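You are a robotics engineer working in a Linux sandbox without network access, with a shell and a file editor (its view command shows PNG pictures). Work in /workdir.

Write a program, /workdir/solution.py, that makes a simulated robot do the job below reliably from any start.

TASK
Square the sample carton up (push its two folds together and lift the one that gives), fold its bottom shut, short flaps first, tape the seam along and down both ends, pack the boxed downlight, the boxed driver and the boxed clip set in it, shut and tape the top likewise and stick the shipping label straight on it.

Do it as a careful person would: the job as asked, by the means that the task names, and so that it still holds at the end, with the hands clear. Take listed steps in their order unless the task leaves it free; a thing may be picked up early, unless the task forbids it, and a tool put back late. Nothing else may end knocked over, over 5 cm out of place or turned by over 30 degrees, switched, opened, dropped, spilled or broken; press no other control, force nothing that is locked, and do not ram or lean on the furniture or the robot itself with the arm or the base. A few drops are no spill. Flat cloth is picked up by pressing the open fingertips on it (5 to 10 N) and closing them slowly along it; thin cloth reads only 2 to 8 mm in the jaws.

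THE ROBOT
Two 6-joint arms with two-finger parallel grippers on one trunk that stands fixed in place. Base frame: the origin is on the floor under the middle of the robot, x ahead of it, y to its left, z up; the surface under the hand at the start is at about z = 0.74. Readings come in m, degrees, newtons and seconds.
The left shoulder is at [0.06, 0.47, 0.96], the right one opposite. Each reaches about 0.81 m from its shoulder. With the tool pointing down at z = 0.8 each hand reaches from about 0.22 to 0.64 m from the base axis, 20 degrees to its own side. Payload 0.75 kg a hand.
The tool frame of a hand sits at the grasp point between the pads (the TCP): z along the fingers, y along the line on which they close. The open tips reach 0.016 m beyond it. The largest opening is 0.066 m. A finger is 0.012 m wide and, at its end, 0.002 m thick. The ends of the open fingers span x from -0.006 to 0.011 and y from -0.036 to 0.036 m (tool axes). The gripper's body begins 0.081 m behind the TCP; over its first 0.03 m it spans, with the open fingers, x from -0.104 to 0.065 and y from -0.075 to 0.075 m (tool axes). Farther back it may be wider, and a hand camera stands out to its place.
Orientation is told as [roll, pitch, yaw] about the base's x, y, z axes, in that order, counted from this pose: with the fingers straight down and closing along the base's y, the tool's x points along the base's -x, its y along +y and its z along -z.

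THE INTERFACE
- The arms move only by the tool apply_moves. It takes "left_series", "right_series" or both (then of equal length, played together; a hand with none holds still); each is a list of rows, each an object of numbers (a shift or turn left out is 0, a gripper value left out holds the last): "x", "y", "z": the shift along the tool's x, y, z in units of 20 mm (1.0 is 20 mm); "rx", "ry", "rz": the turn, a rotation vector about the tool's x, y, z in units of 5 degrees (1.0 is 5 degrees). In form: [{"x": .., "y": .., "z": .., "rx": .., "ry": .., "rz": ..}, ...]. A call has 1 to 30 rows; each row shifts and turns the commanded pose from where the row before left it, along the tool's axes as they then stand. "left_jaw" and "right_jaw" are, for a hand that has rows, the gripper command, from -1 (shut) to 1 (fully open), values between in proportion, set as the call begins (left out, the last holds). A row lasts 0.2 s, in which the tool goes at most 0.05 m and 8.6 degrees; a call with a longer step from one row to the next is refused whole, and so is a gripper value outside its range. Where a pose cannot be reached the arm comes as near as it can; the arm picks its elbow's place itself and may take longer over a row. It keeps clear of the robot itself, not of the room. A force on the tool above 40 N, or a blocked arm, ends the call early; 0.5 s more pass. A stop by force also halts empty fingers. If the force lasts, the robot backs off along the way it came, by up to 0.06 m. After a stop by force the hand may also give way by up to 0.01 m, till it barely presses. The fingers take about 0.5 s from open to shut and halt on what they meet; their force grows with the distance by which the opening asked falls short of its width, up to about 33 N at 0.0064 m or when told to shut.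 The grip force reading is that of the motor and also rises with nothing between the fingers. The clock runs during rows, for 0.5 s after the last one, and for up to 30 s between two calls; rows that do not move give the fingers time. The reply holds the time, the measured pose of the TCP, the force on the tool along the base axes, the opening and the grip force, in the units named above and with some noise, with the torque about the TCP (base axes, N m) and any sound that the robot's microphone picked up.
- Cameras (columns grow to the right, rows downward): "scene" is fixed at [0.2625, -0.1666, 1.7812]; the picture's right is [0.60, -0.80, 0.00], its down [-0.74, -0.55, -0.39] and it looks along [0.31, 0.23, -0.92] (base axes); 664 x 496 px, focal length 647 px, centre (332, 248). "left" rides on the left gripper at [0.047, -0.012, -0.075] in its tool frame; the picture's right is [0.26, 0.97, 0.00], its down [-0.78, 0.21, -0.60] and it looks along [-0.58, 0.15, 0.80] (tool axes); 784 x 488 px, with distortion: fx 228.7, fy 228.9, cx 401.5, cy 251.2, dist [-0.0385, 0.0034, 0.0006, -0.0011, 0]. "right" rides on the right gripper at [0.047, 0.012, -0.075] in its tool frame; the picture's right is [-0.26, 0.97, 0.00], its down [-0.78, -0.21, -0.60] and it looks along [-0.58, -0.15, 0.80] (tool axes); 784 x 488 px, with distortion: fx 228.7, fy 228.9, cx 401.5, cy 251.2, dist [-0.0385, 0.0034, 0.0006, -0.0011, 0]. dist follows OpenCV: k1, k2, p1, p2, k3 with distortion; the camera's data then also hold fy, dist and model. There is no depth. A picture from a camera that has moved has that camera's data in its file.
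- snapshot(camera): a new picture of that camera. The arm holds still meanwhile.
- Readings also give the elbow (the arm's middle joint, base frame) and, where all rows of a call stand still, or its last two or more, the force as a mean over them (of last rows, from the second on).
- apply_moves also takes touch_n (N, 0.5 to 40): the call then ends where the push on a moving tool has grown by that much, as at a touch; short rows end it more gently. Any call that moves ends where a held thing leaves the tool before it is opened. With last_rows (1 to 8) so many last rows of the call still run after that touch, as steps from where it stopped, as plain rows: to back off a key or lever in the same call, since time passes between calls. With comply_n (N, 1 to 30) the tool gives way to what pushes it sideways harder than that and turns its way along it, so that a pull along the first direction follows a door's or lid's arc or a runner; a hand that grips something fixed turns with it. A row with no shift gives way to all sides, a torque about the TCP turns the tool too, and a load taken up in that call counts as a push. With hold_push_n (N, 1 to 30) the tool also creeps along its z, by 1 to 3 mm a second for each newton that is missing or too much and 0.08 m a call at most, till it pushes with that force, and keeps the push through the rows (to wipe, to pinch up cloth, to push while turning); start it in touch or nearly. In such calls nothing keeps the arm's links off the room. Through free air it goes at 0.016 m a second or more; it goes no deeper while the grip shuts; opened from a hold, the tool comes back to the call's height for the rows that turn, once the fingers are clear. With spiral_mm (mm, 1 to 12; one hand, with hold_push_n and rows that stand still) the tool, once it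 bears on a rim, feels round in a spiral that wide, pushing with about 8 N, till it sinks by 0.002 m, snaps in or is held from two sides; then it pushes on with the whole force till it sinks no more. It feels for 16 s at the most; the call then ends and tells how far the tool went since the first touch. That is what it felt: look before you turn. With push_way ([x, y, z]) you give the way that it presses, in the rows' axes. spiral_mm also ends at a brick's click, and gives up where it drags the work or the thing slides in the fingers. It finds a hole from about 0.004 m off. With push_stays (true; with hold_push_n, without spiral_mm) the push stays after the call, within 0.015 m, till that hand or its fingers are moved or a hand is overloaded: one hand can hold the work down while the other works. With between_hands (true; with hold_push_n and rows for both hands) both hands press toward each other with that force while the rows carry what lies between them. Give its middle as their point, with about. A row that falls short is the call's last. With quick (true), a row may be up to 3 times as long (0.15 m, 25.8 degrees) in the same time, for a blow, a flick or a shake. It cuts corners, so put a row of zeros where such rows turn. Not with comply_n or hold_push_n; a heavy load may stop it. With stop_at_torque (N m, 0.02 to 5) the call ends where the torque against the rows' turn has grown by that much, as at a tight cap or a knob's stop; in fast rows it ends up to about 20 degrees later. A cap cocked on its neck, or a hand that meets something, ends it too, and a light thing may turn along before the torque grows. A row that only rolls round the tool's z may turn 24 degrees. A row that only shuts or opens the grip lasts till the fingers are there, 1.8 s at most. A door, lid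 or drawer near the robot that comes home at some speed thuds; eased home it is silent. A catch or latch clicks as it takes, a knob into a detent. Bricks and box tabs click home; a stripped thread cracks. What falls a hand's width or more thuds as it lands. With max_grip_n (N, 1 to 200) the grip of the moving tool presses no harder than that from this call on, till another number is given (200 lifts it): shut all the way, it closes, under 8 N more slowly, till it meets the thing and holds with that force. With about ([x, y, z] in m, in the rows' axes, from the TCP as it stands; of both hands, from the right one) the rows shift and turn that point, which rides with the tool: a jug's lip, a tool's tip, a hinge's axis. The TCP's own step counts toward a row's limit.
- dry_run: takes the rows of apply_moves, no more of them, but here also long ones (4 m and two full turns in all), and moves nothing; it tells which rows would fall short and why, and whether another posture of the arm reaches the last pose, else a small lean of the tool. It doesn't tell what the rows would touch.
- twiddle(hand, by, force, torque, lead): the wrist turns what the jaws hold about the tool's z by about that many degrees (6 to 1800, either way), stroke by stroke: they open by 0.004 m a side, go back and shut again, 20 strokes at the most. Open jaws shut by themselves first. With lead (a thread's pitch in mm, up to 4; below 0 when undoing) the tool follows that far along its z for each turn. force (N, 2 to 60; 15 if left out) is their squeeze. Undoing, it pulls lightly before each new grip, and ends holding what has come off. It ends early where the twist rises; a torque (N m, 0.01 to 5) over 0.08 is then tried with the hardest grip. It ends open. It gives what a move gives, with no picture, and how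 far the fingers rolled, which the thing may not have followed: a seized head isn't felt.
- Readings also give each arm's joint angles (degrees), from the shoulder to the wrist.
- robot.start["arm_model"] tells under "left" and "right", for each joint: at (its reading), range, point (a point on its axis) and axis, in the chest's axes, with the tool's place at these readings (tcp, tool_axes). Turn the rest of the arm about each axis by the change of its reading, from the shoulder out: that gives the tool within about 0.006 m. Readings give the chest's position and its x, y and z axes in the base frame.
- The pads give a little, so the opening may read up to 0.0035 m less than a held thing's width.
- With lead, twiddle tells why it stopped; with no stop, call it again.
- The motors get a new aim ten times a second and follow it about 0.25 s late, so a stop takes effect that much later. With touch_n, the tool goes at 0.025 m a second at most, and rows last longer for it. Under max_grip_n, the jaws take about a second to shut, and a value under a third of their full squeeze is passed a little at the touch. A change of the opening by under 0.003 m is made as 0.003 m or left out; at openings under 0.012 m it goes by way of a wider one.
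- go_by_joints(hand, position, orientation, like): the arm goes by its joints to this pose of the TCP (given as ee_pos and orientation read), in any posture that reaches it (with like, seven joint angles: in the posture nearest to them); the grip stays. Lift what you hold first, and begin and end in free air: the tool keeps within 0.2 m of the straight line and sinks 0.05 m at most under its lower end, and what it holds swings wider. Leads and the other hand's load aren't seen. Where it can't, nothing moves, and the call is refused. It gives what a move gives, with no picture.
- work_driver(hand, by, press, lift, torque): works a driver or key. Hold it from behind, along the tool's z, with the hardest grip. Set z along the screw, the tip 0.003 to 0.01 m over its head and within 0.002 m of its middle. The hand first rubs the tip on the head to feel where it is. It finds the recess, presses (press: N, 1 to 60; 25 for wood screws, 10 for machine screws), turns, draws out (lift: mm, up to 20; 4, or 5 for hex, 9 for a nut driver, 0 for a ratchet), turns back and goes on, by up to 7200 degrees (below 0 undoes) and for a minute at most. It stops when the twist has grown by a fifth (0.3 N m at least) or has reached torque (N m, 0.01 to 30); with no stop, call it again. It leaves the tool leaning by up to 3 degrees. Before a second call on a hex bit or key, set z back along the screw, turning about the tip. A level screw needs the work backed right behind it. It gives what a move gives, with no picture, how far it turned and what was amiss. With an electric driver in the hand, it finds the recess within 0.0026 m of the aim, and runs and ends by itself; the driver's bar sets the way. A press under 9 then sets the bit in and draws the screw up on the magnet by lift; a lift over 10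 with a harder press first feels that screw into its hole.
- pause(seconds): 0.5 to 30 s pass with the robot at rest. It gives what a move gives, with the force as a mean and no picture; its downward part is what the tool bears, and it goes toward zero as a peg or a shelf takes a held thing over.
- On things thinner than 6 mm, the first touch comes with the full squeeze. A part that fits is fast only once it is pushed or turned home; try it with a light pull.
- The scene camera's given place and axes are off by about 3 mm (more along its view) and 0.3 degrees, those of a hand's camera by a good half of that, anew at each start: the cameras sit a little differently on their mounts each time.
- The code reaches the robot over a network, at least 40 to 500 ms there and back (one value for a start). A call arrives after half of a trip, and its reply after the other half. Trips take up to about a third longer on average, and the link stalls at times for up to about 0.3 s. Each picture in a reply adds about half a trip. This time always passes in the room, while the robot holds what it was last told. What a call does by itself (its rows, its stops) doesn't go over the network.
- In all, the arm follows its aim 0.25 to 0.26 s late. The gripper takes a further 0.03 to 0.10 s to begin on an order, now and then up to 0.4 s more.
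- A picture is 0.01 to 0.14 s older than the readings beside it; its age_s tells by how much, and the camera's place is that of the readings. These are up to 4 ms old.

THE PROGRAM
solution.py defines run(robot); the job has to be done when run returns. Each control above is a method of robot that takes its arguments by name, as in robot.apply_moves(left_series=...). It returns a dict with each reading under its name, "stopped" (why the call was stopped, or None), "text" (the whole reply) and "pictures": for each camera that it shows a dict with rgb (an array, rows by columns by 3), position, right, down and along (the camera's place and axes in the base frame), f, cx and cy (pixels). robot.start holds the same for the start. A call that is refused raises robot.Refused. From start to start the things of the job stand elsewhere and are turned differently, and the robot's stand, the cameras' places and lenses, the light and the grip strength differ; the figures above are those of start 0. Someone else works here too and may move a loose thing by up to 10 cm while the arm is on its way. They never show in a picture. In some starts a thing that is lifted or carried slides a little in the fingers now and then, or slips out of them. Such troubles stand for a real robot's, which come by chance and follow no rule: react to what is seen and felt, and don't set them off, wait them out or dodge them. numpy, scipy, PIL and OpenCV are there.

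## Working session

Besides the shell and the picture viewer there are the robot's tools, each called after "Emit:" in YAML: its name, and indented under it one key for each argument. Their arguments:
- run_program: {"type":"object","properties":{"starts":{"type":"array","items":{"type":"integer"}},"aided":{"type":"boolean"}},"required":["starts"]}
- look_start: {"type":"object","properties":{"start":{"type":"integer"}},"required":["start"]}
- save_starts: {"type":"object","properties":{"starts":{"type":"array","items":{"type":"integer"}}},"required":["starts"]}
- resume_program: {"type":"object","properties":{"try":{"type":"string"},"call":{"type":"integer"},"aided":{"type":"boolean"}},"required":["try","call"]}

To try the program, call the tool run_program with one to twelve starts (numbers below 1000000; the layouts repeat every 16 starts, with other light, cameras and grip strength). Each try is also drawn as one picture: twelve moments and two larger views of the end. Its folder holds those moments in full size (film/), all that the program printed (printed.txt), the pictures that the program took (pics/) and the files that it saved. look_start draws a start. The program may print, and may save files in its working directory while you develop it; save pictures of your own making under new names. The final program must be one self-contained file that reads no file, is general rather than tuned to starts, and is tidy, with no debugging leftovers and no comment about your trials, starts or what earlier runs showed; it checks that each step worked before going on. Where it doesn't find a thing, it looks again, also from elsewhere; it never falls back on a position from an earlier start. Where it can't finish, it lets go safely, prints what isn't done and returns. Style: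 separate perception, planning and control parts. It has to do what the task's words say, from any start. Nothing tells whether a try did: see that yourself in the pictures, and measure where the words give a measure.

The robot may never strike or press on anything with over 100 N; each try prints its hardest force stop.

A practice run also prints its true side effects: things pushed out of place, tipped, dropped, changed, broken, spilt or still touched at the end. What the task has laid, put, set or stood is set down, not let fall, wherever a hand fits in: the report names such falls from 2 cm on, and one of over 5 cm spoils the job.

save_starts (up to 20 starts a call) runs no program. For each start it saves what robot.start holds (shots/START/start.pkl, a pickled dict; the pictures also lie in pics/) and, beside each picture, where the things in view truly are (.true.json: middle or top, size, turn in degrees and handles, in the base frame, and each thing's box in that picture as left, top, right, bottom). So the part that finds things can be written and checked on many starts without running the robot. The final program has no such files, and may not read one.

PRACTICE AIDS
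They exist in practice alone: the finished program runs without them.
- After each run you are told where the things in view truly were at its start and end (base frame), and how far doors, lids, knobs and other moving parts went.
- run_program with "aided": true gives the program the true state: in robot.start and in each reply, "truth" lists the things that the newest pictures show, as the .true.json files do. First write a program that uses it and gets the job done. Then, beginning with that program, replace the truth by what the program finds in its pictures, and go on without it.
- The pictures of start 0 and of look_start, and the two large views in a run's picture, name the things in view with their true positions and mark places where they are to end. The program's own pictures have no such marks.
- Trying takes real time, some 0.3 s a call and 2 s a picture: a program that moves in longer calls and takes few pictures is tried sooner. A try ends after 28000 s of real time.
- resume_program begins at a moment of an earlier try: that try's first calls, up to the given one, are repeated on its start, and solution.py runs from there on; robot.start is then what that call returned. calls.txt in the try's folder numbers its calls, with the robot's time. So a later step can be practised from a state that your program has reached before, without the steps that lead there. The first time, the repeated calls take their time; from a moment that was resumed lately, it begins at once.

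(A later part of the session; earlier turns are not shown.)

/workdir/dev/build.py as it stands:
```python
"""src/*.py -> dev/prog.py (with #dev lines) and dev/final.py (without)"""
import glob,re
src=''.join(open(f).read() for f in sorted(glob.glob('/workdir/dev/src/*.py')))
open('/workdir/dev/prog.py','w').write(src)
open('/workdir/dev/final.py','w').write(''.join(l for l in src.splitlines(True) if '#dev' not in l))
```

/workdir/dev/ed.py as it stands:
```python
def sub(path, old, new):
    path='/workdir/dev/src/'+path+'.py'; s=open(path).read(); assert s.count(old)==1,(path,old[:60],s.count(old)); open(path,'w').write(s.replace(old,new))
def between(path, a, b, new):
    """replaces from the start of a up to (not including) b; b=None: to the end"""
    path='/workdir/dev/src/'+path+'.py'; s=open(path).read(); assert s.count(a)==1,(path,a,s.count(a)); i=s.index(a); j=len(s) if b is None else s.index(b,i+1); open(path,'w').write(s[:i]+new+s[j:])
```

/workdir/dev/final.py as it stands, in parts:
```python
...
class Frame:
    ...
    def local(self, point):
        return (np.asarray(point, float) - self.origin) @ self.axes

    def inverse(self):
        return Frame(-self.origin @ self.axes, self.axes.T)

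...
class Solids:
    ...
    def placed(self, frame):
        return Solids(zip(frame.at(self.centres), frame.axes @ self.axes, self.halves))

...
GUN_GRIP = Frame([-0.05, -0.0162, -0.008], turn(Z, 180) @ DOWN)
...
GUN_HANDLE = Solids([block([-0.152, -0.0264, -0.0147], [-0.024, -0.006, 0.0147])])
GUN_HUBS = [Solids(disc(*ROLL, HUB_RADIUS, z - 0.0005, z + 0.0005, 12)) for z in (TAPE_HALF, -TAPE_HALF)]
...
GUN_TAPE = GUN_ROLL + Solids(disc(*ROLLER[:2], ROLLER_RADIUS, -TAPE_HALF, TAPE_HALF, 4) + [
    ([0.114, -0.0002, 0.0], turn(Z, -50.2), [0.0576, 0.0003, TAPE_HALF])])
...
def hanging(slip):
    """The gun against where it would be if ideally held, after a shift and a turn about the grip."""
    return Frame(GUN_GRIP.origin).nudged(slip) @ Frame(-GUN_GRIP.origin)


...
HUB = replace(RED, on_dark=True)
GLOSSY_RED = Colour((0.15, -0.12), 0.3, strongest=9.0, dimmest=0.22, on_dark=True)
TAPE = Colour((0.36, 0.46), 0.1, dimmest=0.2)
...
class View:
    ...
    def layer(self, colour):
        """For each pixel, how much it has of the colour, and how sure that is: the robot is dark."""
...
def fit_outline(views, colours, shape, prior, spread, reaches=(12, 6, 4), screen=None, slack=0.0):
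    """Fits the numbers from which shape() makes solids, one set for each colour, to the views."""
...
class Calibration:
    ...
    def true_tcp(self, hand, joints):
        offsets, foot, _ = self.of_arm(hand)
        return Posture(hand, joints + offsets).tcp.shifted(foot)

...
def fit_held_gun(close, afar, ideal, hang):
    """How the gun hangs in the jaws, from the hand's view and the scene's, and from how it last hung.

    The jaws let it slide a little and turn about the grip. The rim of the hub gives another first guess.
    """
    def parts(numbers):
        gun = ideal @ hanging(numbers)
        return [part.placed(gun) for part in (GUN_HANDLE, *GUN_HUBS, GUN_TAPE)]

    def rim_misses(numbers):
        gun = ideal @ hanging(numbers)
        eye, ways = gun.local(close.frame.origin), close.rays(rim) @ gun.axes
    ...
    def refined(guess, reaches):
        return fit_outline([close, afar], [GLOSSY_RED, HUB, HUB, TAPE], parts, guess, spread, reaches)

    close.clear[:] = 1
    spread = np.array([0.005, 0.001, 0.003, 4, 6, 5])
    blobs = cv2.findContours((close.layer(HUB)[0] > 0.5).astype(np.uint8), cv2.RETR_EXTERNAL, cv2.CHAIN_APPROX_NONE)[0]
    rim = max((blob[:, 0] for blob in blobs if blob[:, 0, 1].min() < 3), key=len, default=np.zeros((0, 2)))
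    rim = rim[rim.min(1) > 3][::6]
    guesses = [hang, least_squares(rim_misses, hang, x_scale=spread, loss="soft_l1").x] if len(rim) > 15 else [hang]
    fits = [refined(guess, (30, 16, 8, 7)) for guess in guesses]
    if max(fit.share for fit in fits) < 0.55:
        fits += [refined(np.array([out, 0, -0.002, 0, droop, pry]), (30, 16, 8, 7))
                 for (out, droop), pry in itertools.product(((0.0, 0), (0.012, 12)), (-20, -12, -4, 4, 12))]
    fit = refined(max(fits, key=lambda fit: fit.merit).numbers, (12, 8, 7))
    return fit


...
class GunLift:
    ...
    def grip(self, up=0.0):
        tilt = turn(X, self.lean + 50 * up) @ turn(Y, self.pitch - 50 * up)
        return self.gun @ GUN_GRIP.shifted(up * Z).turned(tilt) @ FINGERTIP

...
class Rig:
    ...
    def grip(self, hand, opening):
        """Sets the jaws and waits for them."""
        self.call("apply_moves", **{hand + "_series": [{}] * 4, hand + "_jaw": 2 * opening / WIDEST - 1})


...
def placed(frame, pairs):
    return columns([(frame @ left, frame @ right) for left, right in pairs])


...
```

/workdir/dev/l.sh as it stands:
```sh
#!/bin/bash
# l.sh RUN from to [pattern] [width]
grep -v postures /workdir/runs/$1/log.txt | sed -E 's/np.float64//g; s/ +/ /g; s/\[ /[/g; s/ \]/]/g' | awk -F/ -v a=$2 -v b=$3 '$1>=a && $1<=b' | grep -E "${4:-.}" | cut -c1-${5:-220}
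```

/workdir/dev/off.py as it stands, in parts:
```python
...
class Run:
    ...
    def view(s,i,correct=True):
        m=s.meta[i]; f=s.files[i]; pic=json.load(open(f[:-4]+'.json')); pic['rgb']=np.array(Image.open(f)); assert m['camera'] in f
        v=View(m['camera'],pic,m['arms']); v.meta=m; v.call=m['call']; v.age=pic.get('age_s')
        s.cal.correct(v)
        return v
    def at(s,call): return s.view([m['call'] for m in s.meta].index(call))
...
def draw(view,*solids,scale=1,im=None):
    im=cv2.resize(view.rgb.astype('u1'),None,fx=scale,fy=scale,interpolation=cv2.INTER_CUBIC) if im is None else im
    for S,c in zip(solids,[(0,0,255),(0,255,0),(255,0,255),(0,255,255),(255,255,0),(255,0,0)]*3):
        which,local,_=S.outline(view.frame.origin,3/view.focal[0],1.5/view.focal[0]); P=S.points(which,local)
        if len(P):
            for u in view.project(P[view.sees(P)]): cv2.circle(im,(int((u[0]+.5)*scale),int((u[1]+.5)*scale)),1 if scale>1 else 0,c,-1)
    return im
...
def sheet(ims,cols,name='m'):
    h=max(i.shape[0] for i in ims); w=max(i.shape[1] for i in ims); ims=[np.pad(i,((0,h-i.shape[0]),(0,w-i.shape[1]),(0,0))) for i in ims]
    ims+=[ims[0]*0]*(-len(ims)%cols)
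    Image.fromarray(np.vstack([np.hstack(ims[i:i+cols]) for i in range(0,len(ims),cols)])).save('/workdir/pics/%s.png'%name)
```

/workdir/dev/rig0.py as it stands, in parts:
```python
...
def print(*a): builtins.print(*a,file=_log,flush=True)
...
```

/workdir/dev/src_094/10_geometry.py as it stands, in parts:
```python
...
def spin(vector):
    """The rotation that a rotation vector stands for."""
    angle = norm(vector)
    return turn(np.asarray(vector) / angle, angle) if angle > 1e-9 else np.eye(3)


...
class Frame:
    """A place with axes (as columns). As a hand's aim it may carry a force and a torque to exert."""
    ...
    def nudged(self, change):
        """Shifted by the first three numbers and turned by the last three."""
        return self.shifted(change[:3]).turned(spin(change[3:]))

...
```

```bash
cd /workdir; for d in runs/086_start13 runs/09[0-5]*; do grep -E "STOPPED.*held thing left|thud|TROUBLE.*not in the hand|OPENING" $d/log.txt 2>/dev/null | sed -E 's/; the commanded.*//; s/stopped in //' | cut -c1-110 | tr '\n' '|' | sed "s#^#$(basename $d): #; s/$/\n/"; done; sed -n 556,566p runs/095_start7/calls.txt;  sed -n 593,596p runs/095_start7/calls.txt; dev/l.sh 095_start7 556 567; ls runs/095_start7 runs/095_start7/film
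```

```text
086_start13: 448/897 STOPPED row 4 (left hand): the held thing left the tool|
090_start1: 104/160 STOPPED row 4 (left hand): the held thing left the tool|
090_start17: 99/179 STOPPED row 4 (left hand): the held thing left the tool|812/1801 STOPPED row 20 (right hand): the held thing left the tool|
091_start0: 84/137 TROUBLE Trouble the driver is not in the hand make_room:2205 <genexpr>:2205 set_aside:2224 transfer:225|
091_start13: 456/923    OPENING right tape gun 28.0 -> 22.7|
091_start2: 425/861    OPENING right tape gun 27.2 -> 20.7|751/1495    OPENING right tape gun 27.6 -> 21.7|
091_start3: 86/132 TROUBLE Trouble the driver is not in the hand make_room:2205 <genexpr>:2205 set_aside:2224 transfer:225|324/704    OPENING right tape gun 27.7 -> 22.0|
091_start4: 118/227 HEARD thud|212/423 STOPPED row 3 (right hand): the held thing left the tool|
091_start7: 88/157 STOPPED row 9 (left hand): the held thing left the tool|766/1592    OPENING right tape gun 26.7 -> 20.6|795/1646    OPENING right tape gun 27.9 -> 36.3|798/1649    OPENING right tape gun 36.3 -> 19.5|
091_start8: 193/356 STOPPED row 4 (right hand): the held thing left the tool|199/365 STOPPED row 8 (right hand): the held thing left the tool|
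095_start1: 105/159 TROUBLE Trouble the clip set is not in the hand make_room:2286 <genexpr>:2286 set_aside:2305 transfer:|364/768 STOPPED row 4 (right hand): the held thing left the tool|
095_start14: 398/912    OPENING right tape gun 26.2 -> 20.8|614/1307    OPENING right tape gun 27.8 -> 22.2|1017/2149    OPENING right tape gun 27.6 -> 21.9|
095_start15: 84/129 STOPPED row 4 (left hand): the held thing left the tool|
095_start2: 222/363 STOPPED row 4 (right hand): the held thing left the tool|
095_start5: 468/1078 STOPPED row 4 (left hand): the held thing left the tool|
095_start7: 594/1199 STOPPED row 13 (right hand): the held thing left the tool|
556 1132.3 s snapshot
557 1137.1 s apply_moves
558 1143.6 s apply_moves
559 1144.8 s apply_moves
560 1146.5 s apply_moves
561 1148.3 s apply_moves
562 1150.1 s apply_moves
563 1155.3 s go_by_joints
564 1156.9 s pause
565 1157.0 s snapshot
566 1157.2 s snapshot
593 1195.2 s snapshot
594 1198.8 s apply_moves
595 1200.4 s apply_moves
596 1202.2 s apply_moves
556/1131 G back true [-62 183 64] est [-58 182 65] aim [-59 184 65] turn [0.1 -0.6 0.6] F [2 3 -6] tw 0.15 op 21.1 box [390 -48 876] 153 q [27 -26 128 -73 -34 52]
556/1131 lay 9.278121466499101
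567/1157 T est [453. -643. 769.] -18 red tape gun [377 -234 1145] yaw -63.0 tilt 82
567/1157 TROUBLE Trouble the tape gun does not lie in its place return_gun:2635
567/1157 
runs/095_start7:
calls.txt
dev.pkl
film
film.png
log.txt
pics
printed.txt
solution.py

runs/095_start7/film:
00_0s.png
01_434s.png
02_831s.png
03_933s.png
04_1078s.png
05_1115s.png
06_1189s.png
07_1215s.png
08_1262s.png
09_1273s.png
10_1317s.png
11_1326s.png
```

```bash
cd /workdir; f(){ echo "## $1"; dev/l.sh $1 $2 $3 "T est|at |has |STOPPED|TROUBLE|thud" 170 | sed -E 's/ miss \[[^]]*\]//; s/ q \[[^]]*\]//; s/; the commanded pose is now the measured one//; s/stopped in //g; s/Trouble a move was stopped: //'; }; f 090_start1 98 118; f 090_start17 93 112; f 091_start0 78 95; f 091_start3 80 97; f 091_start7 80 100; f 095_start1 99 116; f 095_start15 78 96; f 091_start4 104 125; f 090_start17 800 830
```

```text
## 090_start1
99/152 T est [238. 279. 755.] 79 boxed clip set [237 282 755] yaw -101.0 tilt 0
103/159 at clip set l [237 280 751] F [0 1 3] op 51 |
104/160 STOPPED row 4 (left hand): the held thing left the tool
104/160 TROUBLE row 4 (left hand): the held thing left the tool make_room:2194 <genexpr
115/173 T est [459. 381. 761.] 84 boxed downlight [456 383 761] yaw -96.0 tilt 0
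115/173 T est [323. 361. 756.] -29 boxed driver [320 361 756] yaw -29.0 tilt 0
115/173 T est [241. 278. 755.] 87 boxed clip set [240 278 755] yaw -92.0 tilt 0
118/173 C flat est [422 -59 746] yaw 54.5 th 2 up [0 0 0 0] | true [422 -55 747] yaw 54.9 top [82 -58 0] th=2
## 090_start17
95/170 T est [237. 282. 755.] 79 boxed clip set [237 282 755] yaw -101.0 tilt 0
98/177 at clip set l [235 282 751] F [2 0 6] op 50 |
99/179 STOPPED row 4 (left hand): the held thing left the tool
99/179 TROUBLE row 4 (left hand): the held thing left the tool make_room:2194 <genexpr>
111/193 T est [458. 381. 761.] 83 boxed downlight [457 383 761] yaw -96.0 tilt 0
111/193 T est [320. 363. 756.] -29 boxed driver [320 359 756] yaw -29.0 tilt 0
111/193 T est [241. 277. 755.] 78 boxed clip set [240 275 755] yaw -103.0 tilt 0
## 091_start0
83/135 at driver l [389 308 747] F [2 -1 -2] op 0 |
84/137 has driver l [391 308 832] F [0 -1 -4] op 0 |
84/137 TROUBLE Trouble the driver is not in the hand make_room:2205 <genexpr>:2205 set_aside:2224 transfer:2258 pick_box:2278
95/146 T est [661. 422. 761.] 134 boxed downlight [659 420 761] yaw 134.0 tilt 0
95/146 T est [432. 238. 756.] 3 boxed driver [429 237 756] yaw -178.0 tilt 0
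95/146 T est [690. 230. 755.] 137 boxed clip set [688 228 755] yaw -43.0 tilt 0
## 091_start3
85/130 at driver l [407 172 749] F [0 -1 -2] op 0 |
86/132 has driver l [405 174 831] F [-1 -1 -3] op 0 |
86/132 TROUBLE Trouble the driver is not in the hand make_room:2205 <genexpr>:2205 set_aside:2224 transfer:2258 pick_box:2278
97/143 T est [508. 309. 761.] 162 boxed downlight [511 307 761] yaw -18.0 tilt 0
97/143 T est [401. 255. 756.] 120 boxed driver [402 253 756] yaw 120.0 tilt 0
97/143 T est [256. 274. 755.] 98 boxed clip set [256 273 755] yaw -83.0 tilt 0
## 091_start7
86/152 at downlight l [487 125 761] F [2 -2 0] op 54 |
87/154 has downlight l [483 128 833] F [0 0 -5] op 54 |
88/157 STOPPED row 9 (left hand): the held thing left the tool
88/157 TROUBLE row 9 (left hand): the held thing left the tool make_room:2205 <genexpr>
99/166 T est [503. 172. 761.] 93 boxed downlight [507 172 761] yaw 92.0 tilt 0
99/166 T est [290. 183. 756.] 168 boxed driver [293 184 756] yaw -12.0 tilt 0
99/166 T est [298. 82. 755.] 81 boxed clip set [301 83 755] yaw -99.0 tilt 0
## 095_start1
104/157 at clip set l [235 279 751] F [2 -2 -2] op 0 |
105/159 has clip set l [243 275 835] F [-1 0 -2] op 0 |
105/159 TROUBLE Trouble the clip set is not in the hand make_room:2286 <genexpr>:2286 set_aside:2305 transfer:2339 pick_box:2359
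116/169 T est [460. 381. 761.] 83 boxed downlight [456 383 761] yaw -96.0 tilt 0
116/169 T est [324. 361. 756.] -30 boxed driver [320 361 756] yaw -30.0 tilt 0
116/169 T est [266. 190. 755.] 81 boxed clip set [264 191 755] yaw -100.0 tilt 0
## 095_start15
83/128 at driver l [461 288 749] F [-1 0 0] op 45 |
84/129 STOPPED row 4 (left hand): the held thing left the tool
84/129 TROUBLE row 4 (left hand): the held thing left the tool make_room:2286 <genexpr>
95/140 T est [581. 360. 761.] 77 boxed downlight [574 360 761] yaw 77.0 tilt 0
95/140 T est [459. 290. 756.] 87 boxed driver [452 291 756] yaw -93.0 tilt 0
95/140 T est [347. 255. 755.] 166 boxed clip set [341 255 755] yaw 166.0 tilt 0
## 091_start4
112/205 at driver l [596 69 753] F [3 -3 0] op 48 |
113/207 has driver l [589 94 822] F [10 -5 -3] op 48 |
116/222 TROUBLE Trouble the left hand is held up by something make_room:2205 <genexpr>:2205 set_aside:2224 transfer:2259 set_down:2284
118/227 HEARD thud
## 090_start17
801/1775 T est [450. -434. 769.] -3 red tape gun [451 -435 769] yaw -3.0 tilt 0
806/1785 T est [448. -434. 769.] -4 red tape gun [451 -435 769] yaw -3.0 tilt 0
810/1794 at gun l [342 -27 852] F [-2 -3 8] op 66 | r [396 -445 747] miss [1 -1 1 0 0 0] F [-6 0 6] op 44 q [-1 26 119 -167 
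812/1801 STOPPED row 20 (right hand): the held thing left the tool
812/1801 TROUBLE row 20 (right hand): the held thing left the tool tape_seam:2613 take_
```

```bash
cd /workdir; dev/l.sh 090_start17 812 900 "T est|TROUBLE|in hand|lift|HEARD" 150 | head; ./py - <<'E'
from off import *
ims=[]
for run,calls in (('090_start17',(818,830)),('095_start7',(565,603)),('095_start1',(440,))):
    r=Run(run)
    for c in calls:
        i=next(i for i,m in enumerate(r.meta) if m['call']>=c and m['camera']=='scene'); v=r.view(i); m=v.meta
        print(run,m['call'],[(t['centre'],t.get('tilt'),t.get('yaw')) for t in m['truth'] if 'gun' in t['name']]); ims.append(cv2.resize(v.rgb.astype('u1'),(400,300)))
r=Run('095_start7'); ims.append(cv2.resize(r.at(566).rgb.astype('u1'),(400,300)))
sheet(ims[:6],3)
E
```

```text
812/1801 TROUBLE Trouble a move was stopped: stopped in row 20 (right hand): the held thing left the tool; the commanded pose is now the measured one 
832/1831 T est [570. -328. 769.] -88 red tape gun [571 -329 769] yaw -89.0 tilt 0
832/1831 lift 7 7 -20 -inf
832/1831 TROUBLE OutOfReach the tape gun lies so that it cannot be taken tape_seam:2613 take_gun:2514 plan_gun_lift:2508
832/1831 TROUBLE OutOfReach the tape gun lies so that it cannot be taken seal:2493 persist:2028 tape_seam:2613 take_gun:2514 plan_gun_lift:2508
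877/1920 T est [570. -328. 769.] -88 red tape gun [571 -329 769] yaw -89.0 tilt 0
877/1920 lift 7 7 -20 -inf
877/1920 TROUBLE OutOfReach the tape gun lies so that it cannot be taken tape_seam:2613 take_gun:2514 plan_gun_lift:2508
881/1920 T est [570. -328. 769.] -88 red tape gun [571 -329 769] yaw -89.0 tilt 0
881/1920 lift 7 7 -20 -inf
090_start17 831 [([0.571, -0.329, 0.769], 0, -89.0)]
090_start17 831 [([0.571, -0.329, 0.769], 0, -89.0)]
095_start7 565 []
095_start7 605 []
095_start1 452 []
```

View /workdir/pics/m.png

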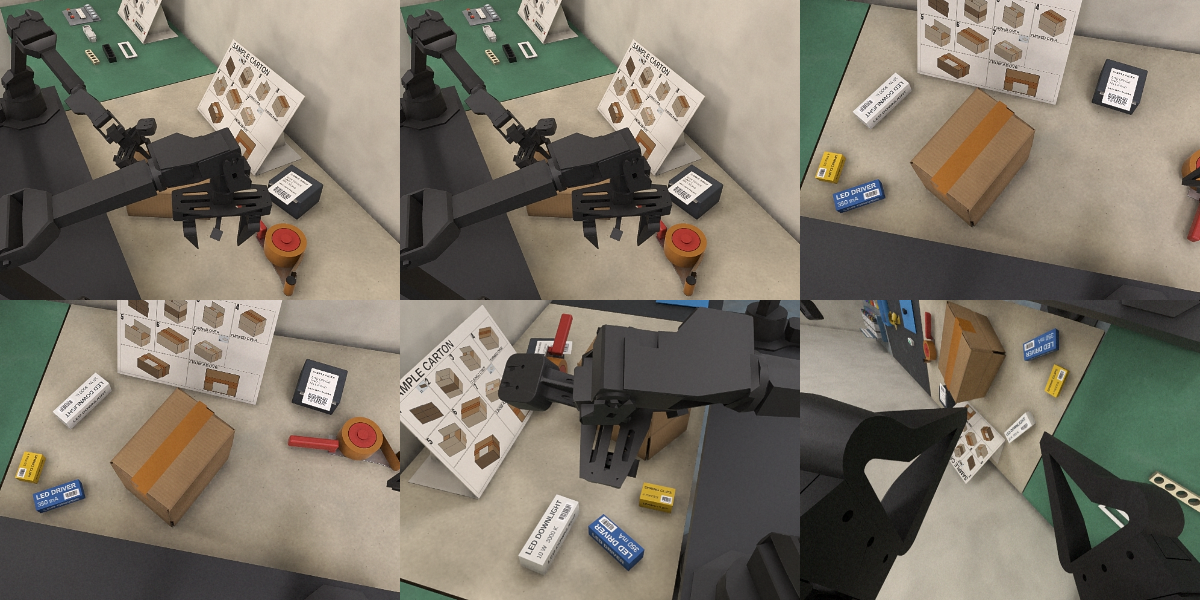

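```bash
cd /workdir; cat dev/src/40_planning.py dev/src/42_plan_room.py dev/src/48_plan_packing.py; sed -n '/^def plan_drag/,/^$/p' dev/src/44_plan_carton.py; sed -n '/^def locate/,/^def flat_shape/p;/^def gun_parts/,/^def find_label/p' dev/src/30_perception.py; sed -n '/^class Scene/,$p' dev/src/20_shapes.py
```

```text
# ======================================================================================
# Planning: paths and postures
# ======================================================================================

# A parked hand is up at its own side, and its camera looks at the middle of the table.
PARKED = np.array([-25.0, -21.0, 100.0, 41.0, 108.0, -12.0])
CAMERA_PLACE = np.array([0.047, 0.0, -0.075])


def densify(paths, step, swing=6.0):
    """Paths of equally many frames, cut alike into short steps. Their first frames are left out."""
    dense = [[] for _ in paths]
    for legs in zip(*(zip(path, path[1:]) for path in paths)):
        count = 1
        for a, b in legs:
            offset = a.offset_to(b)
            count = max(count, math.ceil(max(norm(offset[:3]) / step, norm(offset[3:]) / swing,
                                             norm(b.push - a.push) / 3, norm(b.twist - a.twist) / 0.2) - 1e-6))
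        for frames, (a, b) in zip(dense, legs):
            frames += [a.blend(b, k / count) for k in range(1, count + 1)]
    return dense


def trace(hand, joints, tcps, margin=1.0):
    """The joint angles with which an arm follows closely spaced poses without a leap."""
    course = []
    for tcp in tcps:
        steps = [wrap(solution - joints) for solution in joint_solutions(hand, tcp)]
        if not steps:
            raise OutOfReach(f"the {hand} arm is too short to reach {np.round(tcp.origin, 2)}")
        step = min(steps, key=norm)
        joints = joints + step
        if joint_margin(joints) < margin or np.abs(step).max() > 60:
            raise OutOfReach(f"the {hand} arm's joints cannot follow at {np.round(tcp.origin, 2)}: {joints.round()}")
        course.append(joints)
    return course


def first_good(options, merit, enough):
    """The first option with enough merit, or else the best."""
    rated = []
    for option in options:
        rated.append((merit(option), option))
        if rated[-1][0] >= enough:
            break
    return max(rated, key=lambda pair: pair[0])[1]


def peering(eye, target, side):
    """The fingertip's frame with which the hand's camera, standing out to one side, sees the target."""
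    axes = axes_along(np.asarray(target) - eye, level(side)) @ turn(Y, 12)
    return Frame(eye - axes @ CAMERA_PLACE, axes) @ FINGERTIP


def calibration_tour(hand, target):
    """Poses that look at the target from many sides and with many turns of the wrist."""
    s = SIDE[hand]
    y = max(s * target[1], -0.06)
    stops = [(0.30, 0.42, 1.08, 30), (0.44, 0.34, 1.05, 75), (0.44, 0.12, 1.10, 110), (0.28, 0.10, 1.09, 60),
             (0.22, 0.26, 1.06, 0), (0.34, 0.13, 1.08, -30), (0.48, 0.30, 1.09, -75), (0.30, 0.18, 1.12, -130),
             (0.40, 0.44, 1.08, -110)]
    return [peering(np.array([x, s * (y + aside), z]), target, 180 + s * roll) for x, aside, z, roll in stops]


def lookouts(hand, target):
    """Poses at the hand's own side, clear of the upright carton, from which its camera sees the target."""
    s = SIDE[hand]
    eyes = [np.array([x, s * y, z]) for x, y, z in ((0.24, 0.3, 1.15), (0.44, 0.28, 1.14), (0.42, 0.5, 1.1))]
    return [peering(eye, target, bearing((eye - target) * [1, 0.5, 0] - 0.2 * X)) for eye in eyes]


# ======================================================================================
# Planning: room on the table, and grips on the boxes
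# ======================================================================================

OPEN_HAND = hand_solids(WIDEST).skin(0.015)
TRUNK = Solids([block([-0.2, -0.7, 0.0], [0.17, 0.7, 0.835])]
               + [part for hand in HANDS for part in disc(*shoulder(hand)[:2], 0.11, 0.8, 1.0)])


@dataclass
class Scene:
    """What is known of the table and of the things beside the carton."""
    front: float
    left: float
    leaflet: Frame
    label: Frame
    gun: Frame
    boxes: dict

    def fixtures(self):
        return TRUNK + LEAFLET.placed(self.leaflet) + (FEEDER + LABEL).placed(self.label)

    def obstacles(self, but=None):
        solids = self.fixtures() if but == "gun" else self.fixtures() + GUN_BULK.placed(self.gun)
        for name, box in self.boxes.items():
            if name != but:
                solids = solids + box.solids()
        return solids


def choose_work_place(scene):
    """Where both arms can work on the upright carton, clear of the table's edge and of the way to the label."""
    return np.array([max(0.385, scene.front + 0.13), np.clip(scene.label.at(-0.15 * X)[1] + 0.165, -0.04, 0.02)])


def choose_flat_place(scene, work):
    """Where the flat carton is to lie, with room for a hand between its right fold and the tape gun."""
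    gun = GUN_BULK.placed(scene.gun)
    for y in np.arange(-0.09, 0.1, 0.01):
        place = np.array([work[0], y, 90.0])
        skin = flat_carton(*place).solids().skin(0.04)
        fold = np.array([[work[0], y - (LENGTH + WIDTH) / 2, TABLE + 0.03]])
        if gun.distance(fold)[0] > 0.065 and (gun + scene.fixtures()).distance(skin).min() > 0.015:
            break
    return place


def plan_slide(scene, start, goal):
    """Places (x, y, yaw) by way of which the flat carton slides to its goal and touches the least."""
    obstacles, body = scene.obstacles(), flat_carton(0, 0, 0).solids().skin(0.04)

    def course(aside, turned):
        via = np.r_[(start[:2] + goal[:2]) / 2 + aside, start[2] + turned * (goal[2] - start[2])]
        return [a + (b - a) * share for a, b in ((start, via), (via, goal)) for share in np.linspace(0.2, 1, 5)]

    def merit(choice):
        room = [obstacles.distance(standing(*p[:2], 0, p[2]).at(body)).min() for p in course(*choice)]
        return np.minimum(room, 0.015).sum() - 0.02 * norm(choice[0]) - 0.001 * abs(choice[1] - 0.5)

    asides = [np.array(aside) for aside in itertools.product((0, -0.03), (0, 0.03, 0.06))]
    return course(*max(itertools.product(asides, (0.5, 0.0, 1.0)), key=merit))


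def pressing_flat(place, up, force):
    """Both hands' fingertips on the flat carton, near its folds."""
    frame = standing(*place[:2], TABLE + 0.012 + up, place[2] - 90)
    return [frame @ Frame(spot, turn(X, lean) @ DOWN, -force * Z)
            for spot, lean in (([-0.045, 0.175, 0], -6), ([0.0, -0.11, 0], 0))]


def choose_packing_place(scene):
    """Where the left hand reaches all of the open carton's floor."""
    return np.array([max(0.36, scene.front + 0.09), 0.03])


def work_zone(scene, flat_places):
    """The space low over the table that the carton and the left hand need."""
    work, packing = choose_work_place(scene), choose_packing_place(scene)
    blocks = disc(*work, 0.19, TABLE, TABLE + 0.1)
    blocks += [(np.r_[place[:2], TABLE], turn(Z, place[2]), [0.215, 0.145, 0.1]) for place in flat_places]
    for (x, y), wide, far in ((packing, 0.15, 0.13), (packing, 0.04, 0.26), (flat_places[-1][:2], 0.05, 0.35)):
        blocks.append(block([x - wide, y, TABLE], [x + wide, y + far, TABLE + 0.1]))
    blocks.append((np.r_[work, TABLE] + 0.15 * level(SEAM - 90), turn(Z, SEAM - 90), [0.15, 0.045, 0.1]))
    return Solids(blocks)


def box_grip(size, back, pitch=0.0, roll=0.0, skew=0.0, along=0.0):
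    """A frame for the fingertips in a box's own frame. The hand leans toward +x by the pitch."""
    axes = turn(Z, skew) @ turn(X, roll) @ turn(Y, pitch) @ turn(Z, 180 * back) @ DOWN
    height = max(size[2] - 0.024, 0.005 + WIDEST / 2 * abs(sin(roll)) + 0.007 * abs(sin(pitch)))
    centred = -math.tan(math.radians(roll)) * (height - size[2] * 0.65)
    return Frame([along * size[0] - 0.008 * sin(pitch), centred, height - size[2] / 2], axes)


def grip_choices(size):
    """Grips on a box that leave the open fingers some room, the plainest first."""
    choices = itertools.product((False, True), (0, 15, -15, 30, -30, 42, -42), (0, 10, -10, 20, -20),
                                (0, 12, -12, 24, -24), (0, 0.15, -0.15, 0.3, -0.3))
    for back, pitch, roll, skew, along in sorted(choices, key=lambda c: np.abs(c[1:]) @ [1, 3, 2, 150]):
        span = (size[1] * cos(roll) + 0.014 * abs(sin(skew))) / cos(skew) + (size[2] - 0.01) * abs(sin(roll))
        if span < WIDEST - 0.004:
            yield box_grip(size, back, pitch, roll, skew, along)


def hover_over(tips):
    return tips.shifted(0.035 * Z - 0.05 * tips.axes[:, 2])


def within_reach(hand, tips, margin=3.0):
    """Whether the hand can put its fingertips there with its wrist bent the usual way."""
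    solutions = joint_solutions(hand, tips @ FINGERTIP.inverse())
    return bool(solutions) and joint_margin(solutions[0]) > margin and solutions[0][4] > 10


def can_work_at(hand, tips, obstacles):
    """Whether the open hand can come down to these fingertips without touching anything else."""
    if not (within_reach(hand, tips) and within_reach(hand, hover_over(tips))):
        return False
    skin = (tips @ FINGERTIP.inverse()).at(OPEN_HAND)
    return skin[:, 2].min() > TABLE + 0.001 and obstacles.distance(skin).min() > 0.005


def storage_places(scene, name, zone):
    """Handy places for a box outside the work zone with room for fingers beside it, the nearest first."""
    box, obstacles = scene.boxes[name], scene.obstacles(but=name)
    spots = itertools.product(np.arange(0.24, 0.62, 0.02), np.arange(0.22, 0.47, 0.02), (0, 150, 120, 90, 30))
    for x, y, yaw in sorted(spots, key=lambda s: norm(box.frame.origin[:2] - s[:2]) + 0.0005 * abs(wrap(s[2], 180))):
        spot = lying_box(box.size, x, y, box.frame.yaw + wrap(yaw - box.frame.yaw, 180))
        skin = spot.solids().skin(0.03)
        if (skin[:, 0].min() > scene.front + 0.015 and skin[:, 1].max() < scene.left - 0.012
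                and zone.distance(skin).min() > 0.008 and obstacles.distance(skin).min() > 0.03
                and is_handy(scene, name, spot)):
            yield spot


def plan_transfer(hand, box, spots, obstacles):
    """A grip with which the hand can take the box, and the first of the spots where it can then set it."""
    grips = (grip for grip in grip_choices(box.size) if can_work_at(hand, box.frame @ grip, obstacles))
    grips = list(itertools.islice(grips, 6))
    for spot in itertools.islice(spots, 40) if grips else ():
        for grip in grips:
            end = spot.frame @ aligned(grip)
            if can_work_at(hand, end, obstacles) and can_carry(
                    hand, carrying(hand, hover_over(box.frame @ grip), hover_over(end), box.size, grip)):
                return grip, spot
    return None


def aligned(grip):
    """A grip as it is once the jaws have closed and have turned the box square to themselves."""
    across = grip.axes[:, 1] * math.copysign(1, grip.axes[1, 1])
    return Frame(grip.origin * [1, 0, 1], spin(np.degrees(cross(across, Y))) @ grip.axes)


def plan_drawing_in(box, obstacles):
    """For a box too far off to grip: one finger of the open left hand on its top, and where to draw it."""
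    toward = unit((shoulder("left") - box.frame.origin) * [1, 1, 0])
    for lean, back in itertools.product((10, 15, 20, 25), (0, 180)):
        axes = turn(Z, bearing(toward) - 90) @ turn(X, -lean) @ turn(Z, back) @ DOWN
        finger = box.frame.at(Z * box.size[2] / 2)
        tips = Frame(finger + WIDEST / 2 * (toward * cos(lean) - Z * sin(lean)), axes, -7 * Z)
        if can_work_at("left", tips, obstacles):
            return tips, 0.07 * toward
    return None


def carrying(hand, start, end, size, grip):
    """A straight path for the fingertips, on which the hand turns the way round that its joints allow.
    The box in its grip may tilt meanwhile, and is raised by as much as it then dips."""
    ends = [joint_solutions(hand, tips @ FINGERTIP.inverse()) for tips in (start, end)]
    if not all(ends):
        return [start, end]
    shares, corners = np.linspace(0, 1, 9), grip.local(CORNERS * size / 2)
    path = [Frame(start.blend(end, share).origin, Posture(hand, ends[0][0] + share * (ends[1][0] - ends[0][0])).tcp.axes)
            for share in shares]
    lows = np.array([tips.at(corners)[:, 2].min() for tips in path])
    return [tips.shifted(Z * max(0.0, dip)) for tips, dip in zip(path, np.interp(shares, (0, 1), lows[[0, -1]]) - lows)]


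def can_carry(hand, path, margin=3.0):
    """Whether the fingertips can follow a path without running a joint into its stop."""
    path = [tips @ FINGERTIP.inverse() for tips in path]
    try:
        trace(hand, joint_solutions(hand, path[0])[0], densify([path], 0.05, 12)[0], margin)
    except OutOfReach:
        return False
    return True


# ======================================================================================
# Planning: packing. The hand is nearly as wide as the carton, so it leans to keep its body in the middle.
# ======================================================================================

BERTHS = {"downlight": (0.0, -0.036, -20), "driver": (-0.045, 0.02, 9), "clip set": (0.063, 0.022, 10)}


def carton_floor(carton):
    return standing(*carton.frame.origin[:2], TABLE + 2 * BOARD, wrap(carton.frame.yaw, 180))


def berth(carton, name, size, turned):
    """The frame of a box as it is set down on the carton's floor, tilted with the hand."""
    x, y, tilt = BERTHS[name]
    _, width, height = size
    return carton_floor(carton) @ Frame([x, y, (width * abs(sin(tilt)) + height * cos(tilt)) / 2],
                                        turn(X, tilt) @ turn(Z, turned))


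def over_carton(tips):
    return tips.shifted(Z * (TABLE + 0.235 - tips.origin[2]))


def plan_way_in(carton, tips):
    """From over the rim down to fingertips near the floor. The hand's body passes the flaps in the middle."""
    floor = carton_floor(carton)
    aside = floor.axes[:, 1] * floor.local(tips.at([0, 0, -0.105]))[1]
    high = over_carton(tips.shifted(-aside))
    return [high.turned(turn(floor.axes[:, 0], -10 * (tips.axes[:, 2] @ floor.axes[:, 1] > 0))),
            tips.shifted(0.125 * Z - aside), tips.shifted(0.055 * Z), tips]


def plan_packing(box, name, carton, obstacles, margin=3.0):
    """The grip on a box, and its turn in the carton, that leave the left hand the most room in there."""
    floor, skin = carton_floor(carton), hand_solids(box.size[1] + 0.008).skin(0.015)

    def room(choice):
        body = floor.local((berth(carton, name, box.size, choice[1]) @ choice[0] @ FINGERTIP.inverse()).at(skin))
        return min(LENGTH / 2 - np.abs(body[body[:, 2] < 0.195, 0]).max(), 0.016)

    choices = [(box_grip(box.size, back, pitch, along=along), turned)
               for along in (0, 0.12, -0.12) for pitch in (0, 7, -7, 14, -14, 21, -21, 28, -28)
               for back in (False, True) for turned in (0, 180)]
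    for grip, turned in sorted(choices, key=lambda choice: -round(room(choice), 3)):
        start, way_in = box.frame @ grip, plan_way_in(carton, berth(carton, name, box.size, turned) @ grip)
        if room((grip, turned)) > 0.009 and can_work_at("left", start, obstacles):
            way = carrying("left", over_carton(hover_over(start)), way_in[0], box.size, grip)
            if can_carry("left", [hover_over(start)] + way + way_in, margin):
                return grip, turned
    return None


def is_handy(scene, name, box):
    """Whether the left hand will be able to pack a box from where it lies."""
    carton = upright_carton(*choose_packing_place(scene), 180, closed_below=True)
    return plan_packing(box, name, carton, scene.obstacles(but=name) + carton.solids(), 7.0) is not None


def plan_shoving(carton, tips):
    """After the downlight is set down at these fingertips: the shut ones come down beside it, and push it
    to the wall, which makes room for the other boxes."""
    floor = carton_floor(carton)
    tips = floor.inverse() @ tips
    return [floor @ Frame([tips.origin[0], y, z], turn(X, tilt - BERTHS["downlight"][2]) @ tips.axes)
            for y, z, tilt in ((-0.02, 0.07, -12), (0.014, 0.06, 5), (0.014, 0.012, 5), (-0.026, 0.012, -16),
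                               (-0.015, 0.014, -10))]
def locate(views, colours, shapes, height, yaws, near=None, screen=None):
    """Finds a thing on the table, near a place or anywhere. It may lie in several ways, each with its shape.

    Gives the number of the way and the thing's x, y and yaw, or None.
    """
    def guesses(shape):
        for spot in search_table(views, colours, shape, height, yaws, 5) if near is None else [near]:
            yield spot
            close = nearest_views(views, np.r_[spot[:2], height], 3)
            yield from close and search_near(close, colours, shape, height, yaws, spot, 0.06 if near is None else 0.14)

    found = []
    for way, shape in enumerate(shapes):
        for guess in guesses(shape):
            fit = fit_place(views, colours, shape, height, guess, screen, lenient=near is not None)
            if fit:
                DEV.fit = fit if not found or fit.share > max(found)[0] else DEV.fit  #dev
                found.append((fit.share, way, tuple(fit.numbers)))
                if fit.share > 0.85:
                    return way, fit.numbers
    return (max(found)[1], np.array(max(found)[2])) if found else None


def flat_shape(place):
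def gun_parts(frame):
    return [part.placed(frame) for part in [GUN_HANDLE, *GUN_HUBS, GUN_ROLL]]


def find_gun(views, near=None, screen=None):
    """The frame of the tape gun where it lies on the table, on either side, or None."""
    shapes = [lambda v, over=over: gun_parts(lying_gun(*v, over)) for over in (False, True)]
    found = locate(views, GUN_COLOURS, shapes, TABLE + 0.045, np.arange(-180, 180, 8), near, screen)
    return found and lying_gun(*found[1], found[0])


def find_label(views):
```

```bash
cd /workdir; cat runs/09[15]*/log.txt | grep -E "in hand|pressed" | sed -E 's/[][]/ /g' | awk '{o=($2=="in")?4:3; s=$(o+6)/($(o+7)+0.001); k=$2; n[k]++; if(s<0.33)f[k]++; if(s<0.42)g[k]++; if($o>mx[k])mx[k]=$o; if($o>16)big[k]++; if(s<0.36) print k,$o,$(o+1),$(o+2),$(o+3),$(o+4),$(o+5),$(o+6),$(o+7)} END{for(k in n)print k,n[k],"fail",f[k],"<.42",g[k],"max",mx[k],">16",big[k]}'; sed -n '/^class Fit/,/^def shadow/p' dev/src/30_perception.py
```

```text
in 15.7 0.9 10.5 5.4 -9. 4.1 60 177
in -2.2 -0.1 0.8 -8.2 -32.9 -8.1 0 9
in -2.2 -0.1 0.8 -8.1 -32.7 -8.4 0 44
in 4.1 0.4 1.6 -6. -3.3 -1.2 76 248
in 353 fail 3 <.42 15 max 32.7 >16 9
pressed 75 fail  <.42 1 max 17.9 >16 1
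class Fit:
    """A fitted shape: its numbers, their uncertainty, and how much of its outline the pictures bear out."""
    numbers: np.ndarray
    doubt: np.ndarray
    matched: int
    expected: int

    @property
    def share(self):
        return self.matched / max(self.expected, 1)

    @property
    def merit(self):
        return self.matched - 0.5 * (self.expected - self.matched)


def fit_outline(views, colours, shape, prior, spread, reaches=(12, 6, 4), screen=None, slack=0.0):
    """Fits the numbers from which shape() makes solids, one set for each colour, to the views."""
    prior, spread = np.array(prior, float), np.array(spread, float)
    layers = [(view, k, view.layer(colour)) for view in views for k, colour in enumerate(colours)]
    numbers = prior

    def misses(values):
        parts = shape(values)
        return np.concatenate([found.misses(parts[k]) for k, found in edges])

    for reach in reaches:
        solids = shape(numbers)
        screens = [[part for part in solids + [screen] if part is not None and part is not own] for own in solids]
        edges = [(k, Edges(view, layer, solids[k], reach, sum(screens[k][1:], screens[k][0]) if screens[k] else None))
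                 for view, k, layer in layers]
        numbers, doubt = robust_fit(misses, numbers, prior, spread, max(0.5, reach / 8))
    solids = shape(numbers)
    matched = sum(found.agreeing(solids[k], 0.45 * reaches[-1], slack) for k, found in edges)
    return Fit(numbers, doubt, matched, sum(found.expected for _, found in edges))


def shadow(solids, eye, height, middle, radius=None):
```

```bash
cd /workdir; cat > /tmp/e.py <<'E'
from ed import *
sub('30_perception','''    if max(fit.share for fit in fits) < 0.55:
        fits += [refined(np.array([out, 0, -0.002, 0, droop, pry]), (30, 16, 8, 7))
                 for (out, droop), pry in itertools.product(((0.0, 0), (0.012, 12)), (-20, -12, -4, 4, 12))]
''','''    slips = list(itertools.product(np.arange(0.03, 0.11, 0.012), (-10, 8)))
    for doubtful, settings, pries in ((0.55, ((0.0, 0), (0.012, 12)), (-20, -12, -4, 4, 12)), (0.4, slips, (-12, 0, 12))):
        if max(fits, key=lambda fit: fit.merit).share < doubtful:
            fits += [refined(np.array([out, 0, -0.002, 0, droop, pry]), (30, 16, 8, 7))
                     for (out, droop), pry in itertools.product(settings, pries)]
''')
sub('30_perception',"The jaws let it slide a little and turn about the grip. The rim of the hub gives another first guess.","The jaws let it turn about the grip and slide, even to the handle's end. The hub's rim gives another first guess.")
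E
./py /tmp/e.py; python3 dev/build.py; cat dev/t_hang.py | head -30; ./py - <<'E'
from off import *
class D:
    def __getattr__(s,n): return lambda *a,**k:None
prog.DEV=D(); r=Run('095_start1'); ims=[]
for c in (347,352):
    a,b=r.at(c),r.at(c+1); q=a.arms['right'][0]; ideal=r.cal.true_tcp('right',q)@GUN_GRIP.inverse(); t0=time.time()
    f=fit_held_gun(a,b,ideal,np.array([0,0,0,-10,-7,0.])); G=ideal@hanging(f.numbers); t=[t for t in a.meta['truth'] if 'gun' in t['name']][0]
    print(f.numbers*[1e3,1e3,1e3,1,1,1],f.matched,f.expected,'%.1fs'%(time.time()-t0),(G.origin*1000).round(),t['centre'],[g*[1e3,1e3,1e3,1,1,1,1] for g in prog.DEV.guesses])
    ims.append(draw(a,GUN_HANDLE.placed(G),GUN_TAPE.placed(G))[:,150:640])
sheet(ims,2)
E
```

```text
"""t_hang.py RUNPREFIX.. : fit_held_gun against truth on all logged looks"""
from off import *
import re,multiprocessing as mp
class D: pass
prog.DEV=D()
K=np.array([1e3,1e3,1e3,1,1,1])
def one(d):
    try: r=Run(d)
    except Exception: return []
    idx={m['call']:i for i,m in enumerate(r.meta)}; out=[]; hang=None; last=-99
    for l in open(d+'/log.txt'):
        m=re.match(r'(\d+)/\d+\s+lift (\S+) (\S+)',l)
        if m: hang=GunLift(None,float(m[2]),float(m[3]),0).hang
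        m=re.match(r'(\d+)/\d+\s+(in hand|pressed) \[([^\]]*)\]',l)
        if not m or hang is None: continue
        c=int(m[1]); a,b=r.view(idx[c]-1),r.view(idx[c]); T=[t for t in b.meta['truth'] if 'gun' in t['name']] or [t for t in a.meta['truth'] if 'gun' in t['name']]
        if not T or a.arms['right'][1]<0.012: continue
        ideal=r.cal.true_tcp('right',a.arms['right'][0])@GUN_GRIP.inverse(); t0=time.time()
        guess=hang.copy()
        if m[2]=='pressed': guess[5]=float(m[3].split()[5])+3
        fit=fit_held_gun(a,b,ideal,guess); G=ideal@hanging(fit.numbers); t=T[0]; cc=np.array(t['centre']); dd=unit(np.array(t['handles'][0])-cc)
        w=np.degrees(cross(unit(G.axes@[-0.094,-0.017,0]),dd)); e=G.local(cc+spin(w)@G.axes@ROLLER)-ROLLER
        true=cc+spin(w)@G.axes@ROLLER; old=(ideal@hanging(hang)).local(true)-ROLLER; slope=np.degrees(np.arctan2(-G.axes[2,0],-G.axes[:2,0]@level(SEAM)[:2]))
        out.append((os.path.basename(d),c,fit.numbers*K,fit.matched,fit.expected,e*1000,time.time()-t0,old*1000,slope,true[2]))
        if fit.share>0.33 and m[2]!='pressed': hang=fit.numbers
    return out
if __name__=='__main__':
    R=sum(mp.Pool(2).map(one,sorted(d for p in sys.argv[1:] for d in glob.glob('/workdir/runs/%s*'%p)),1),[])
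    E=np.array([x[5] for x in R]); print(len(R),'mean',E.mean(0),'rms',np.sqrt((E**2).mean(0)),'|z|>6:',(abs(E[:,2])>6).sum(),'>9:',(abs(E[:,2])>9).sum(),'share %.2f'%np.mean([x[3]/x[4] for x in R]),'t %.1f'%np.mean([x[6] for x in R]))
    for x in sorted(R,key=lambda x:-abs(x[5][2]))[:14]: print(*x[:6])
[ 36.   -1.1   4.6   6.1  -2.5 -10.7] 43 118 11.8s [ 533. -496.  993.] [0.572, -0.507, 0.941] [array([ 36.1,  -1. ,   4.4,   6. ,  -3.4, -10.7,  44. ]), array([61.6, -1.5, -5.2,  9.2,  8.1, -7.8, 27. ]), array([60.8, -1.7, -3.4,  9.8, 12. , -6.6, 27. ])]
[101.2   2.2   5.8  -4.6  -1.4   0.6] 88 135 10.5s [ 590. -137.  911.] [0.59, -0.133, 0.91] [array([100.3,   2.1,   5.7,  -5.3,  -1.7,   0.4,  89. ]), array([100.4,   2.1,   5.6,  -5.2,  -1.6,   0.5,  89. ]), array([100.7,   2. ,   5.6,  -5. ,  -1.3,   0.4,  88. ])]
```

```bash
cd /workdir; ./py - <<'E'
from off import *
class D:
    def __getattr__(s,n): return lambda *a,**k:None
prog.DEV=D(); r=Run('095_start1'); ims=[]
a,b=r.at(347),r.at(348); q=a.arms['right'][0]; ideal=r.cal.true_tcp('right',q)@GUN_GRIP.inverse(); t=[t for t in a.meta['truth'] if 'gun' in t['name']][0]
c,h=ideal.local(np.array(t['centre'])),ideal.local(np.array(t['handles'][0])); print(c*1000,h*1000)
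def res(n): G=hanging(n); return np.r_[(G.origin-c)*1000,(G.at([-0.094,-0.017,0])-h)*1000,n[3]*0.1]
n=least_squares(res,np.zeros(6),x_scale=[.01]*3+[5]*3).x; K=[1e3,1e3,1e3,1,1,1]; print(n*K)
a.clear[:]=1; spread=np.array([0.005, 0.001, 0.003, 4, 6, 5])
parts=lambda n:[p.placed(ideal@hanging(n)) for p in (GUN_HANDLE,*GUN_HUBS,GUN_TAPE)]
f=fit_outline([a,b],[GLOSSY_RED,HUB,HUB,TAPE],parts,n,spread,(12,8,7)); print(f.numbers*K,f.matched,f.expected)
G=ideal@hanging(n); L=a.layer(GLOSSY_RED)[0]
sheet([draw(a,GUN_HANDLE.placed(G),GUN_TAPE.placed(G))[:340,200:560],np.dstack([(L*255).astype('u1')]*3)[:340,200:560]],2)
E
```

```text
[101.4 -26.3   3.2] [  5.7 -25.2   3.6]
[ 99.1 -16.5   3.4   0.    0.3 -10.9]
[ 97.2 -15.9   6.4  -2.7  -0.8 -10.7] 52 64
```

View /workdir/pics/m.png

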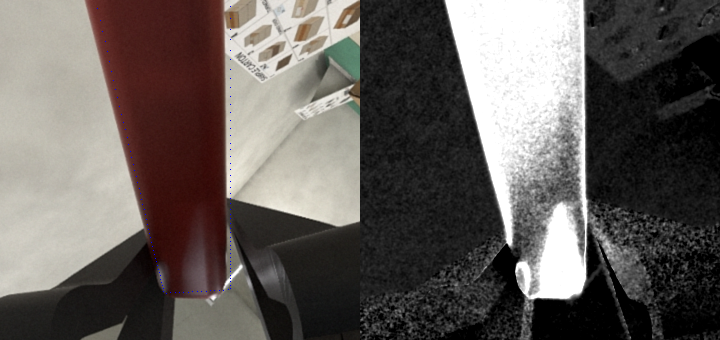

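```bash
cd /workdir; (./py dev/t_hang.py 095_start14 095_start7 095_start9 | head -1); cat > /tmp/e.py <<'E'
from ed import *
sub('20_shapes','''    """The gun against where it would be if ideally held, after a shift and a turn about the grip."""
    return Frame(GUN_GRIP.origin).nudged(slip) @ Frame(-GUN_GRIP.origin)''','''    """The gun against where it would be if ideally held, after a shift along its axes and a turn about the grip."""
    return Frame(GUN_GRIP.origin, spin(slip[3:])) @ Frame(slip[:3] - GUN_GRIP.origin)''')
E
./py /tmp/e.py; python3 dev/build.py; (./py dev/t_hang.py 095_start14 095_start7 095_start9 | head -1); ./py - <<'E'
from off import *
class D:
    def __getattr__(s,n): return lambda *a,**k:None
prog.DEV=D(); r=Run('095_start1'); ims=[]
for c in (347,352):
    a,b=r.at(c),r.at(c+1); q=a.arms['right'][0]; ideal=r.cal.true_tcp('right',q)@GUN_GRIP.inverse(); t0=time.time()
    f=fit_held_gun(a,b,ideal,np.array([0,0,0,-10,-7,0.])); G=ideal@hanging(f.numbers); t=[t for t in a.meta['truth'] if 'gun' in t['name']][0]
    print(f.numbers*[1e3,1e3,1e3,1,1,1],f.matched,f.expected,'%.1fs'%(time.time()-t0),(G.origin*1000).round(),t['centre'])
E
grep -n "nudged" dev/src/*.py; sed -n '/^class Frame/,/^def /p' dev/src/10_geometry.py | grep "def \|\"\"\""; grep -n -A8 "^def plan_drag" dev/src/44_plan_carton.py; grep -n "^def " dev/src/10_geometry.py
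```

```text
94 mean [1.9 5.  1.7] rms [2.7 7.2 4.8] |z|>6: 19 >9: 3 share 0.59 t 1.4
94 mean [1.5 4.9 1.7] rms [4.  6.8 4.8] |z|>6: 18 >9: 2 share 0.59 t 1.4
[ 96.4   0.7   3.3  -7.7  -0.3 -10.5] 67 78 9.3s [ 570. -507.  945.] [0.572, -0.507, 0.941]
[101.3   0.8   3.4  -4.7  -1.4   0.6] 88 135 9.6s [ 590. -137.  911.] [0.59, -0.133, 0.91]
dev/src/10_geometry.py:123:    def nudged(self, change):
dev/src/10_geometry.py:134:        return self.nudged(share * self.offset_to(other)).pushing(
dev/src/30_perception.py:314:            return view.given.nudged(self.numbers[-9:-3])
dev/src/30_perception.py:317:        return self.true_tcp(view.camera, joints) @ mount.nudged(self.of_arm(view.camera)[2])
dev/src/30_perception.py:339:        view.frame = start.nudged(change)
dev/src/30_perception.py:341:        change, _ = robust_fit(lambda c: edges.misses(solids, start.nudged(c)), change, np.zeros(6),
    """A place with axes (as columns). As a hand's aim it may carry a force and a torque to exert."""
    def __init__(self, origin=ZERO, axes=np.eye(3), push=ZERO, twist=ZERO):
    def __matmul__(self, inner):
    def yaw(self):
    def at(self, local):
    def local(self, point):
    def inverse(self):
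    def shifted(self, shift):
    def turned(self, rotation):
    def nudged(self, change):
        """Shifted by the first three numbers and turned by the last three."""
    def pushing(self, push=ZERO, twist=ZERO):
    def offset_to(self, other):
    def blend(self, other, share):
def standing(x, y, z, yaw):
37:def sin(angle):
41:def cos(angle):
45:def norm(vector):
49:def unit(vector):
53:def cross(a, b):
57:def wrap(angle, period=360.0):
61:def bearing(vector):
65:def level(angle):
70:def turn(axis, angle):
77:def spin(vector):
83:def rotvec(rotation):
87:def axes_along(z, x):
138:def standing(x, y, z, yaw):
208:def block(low, high):
216:def disc(x, y, radius, low, high, count=8):
```

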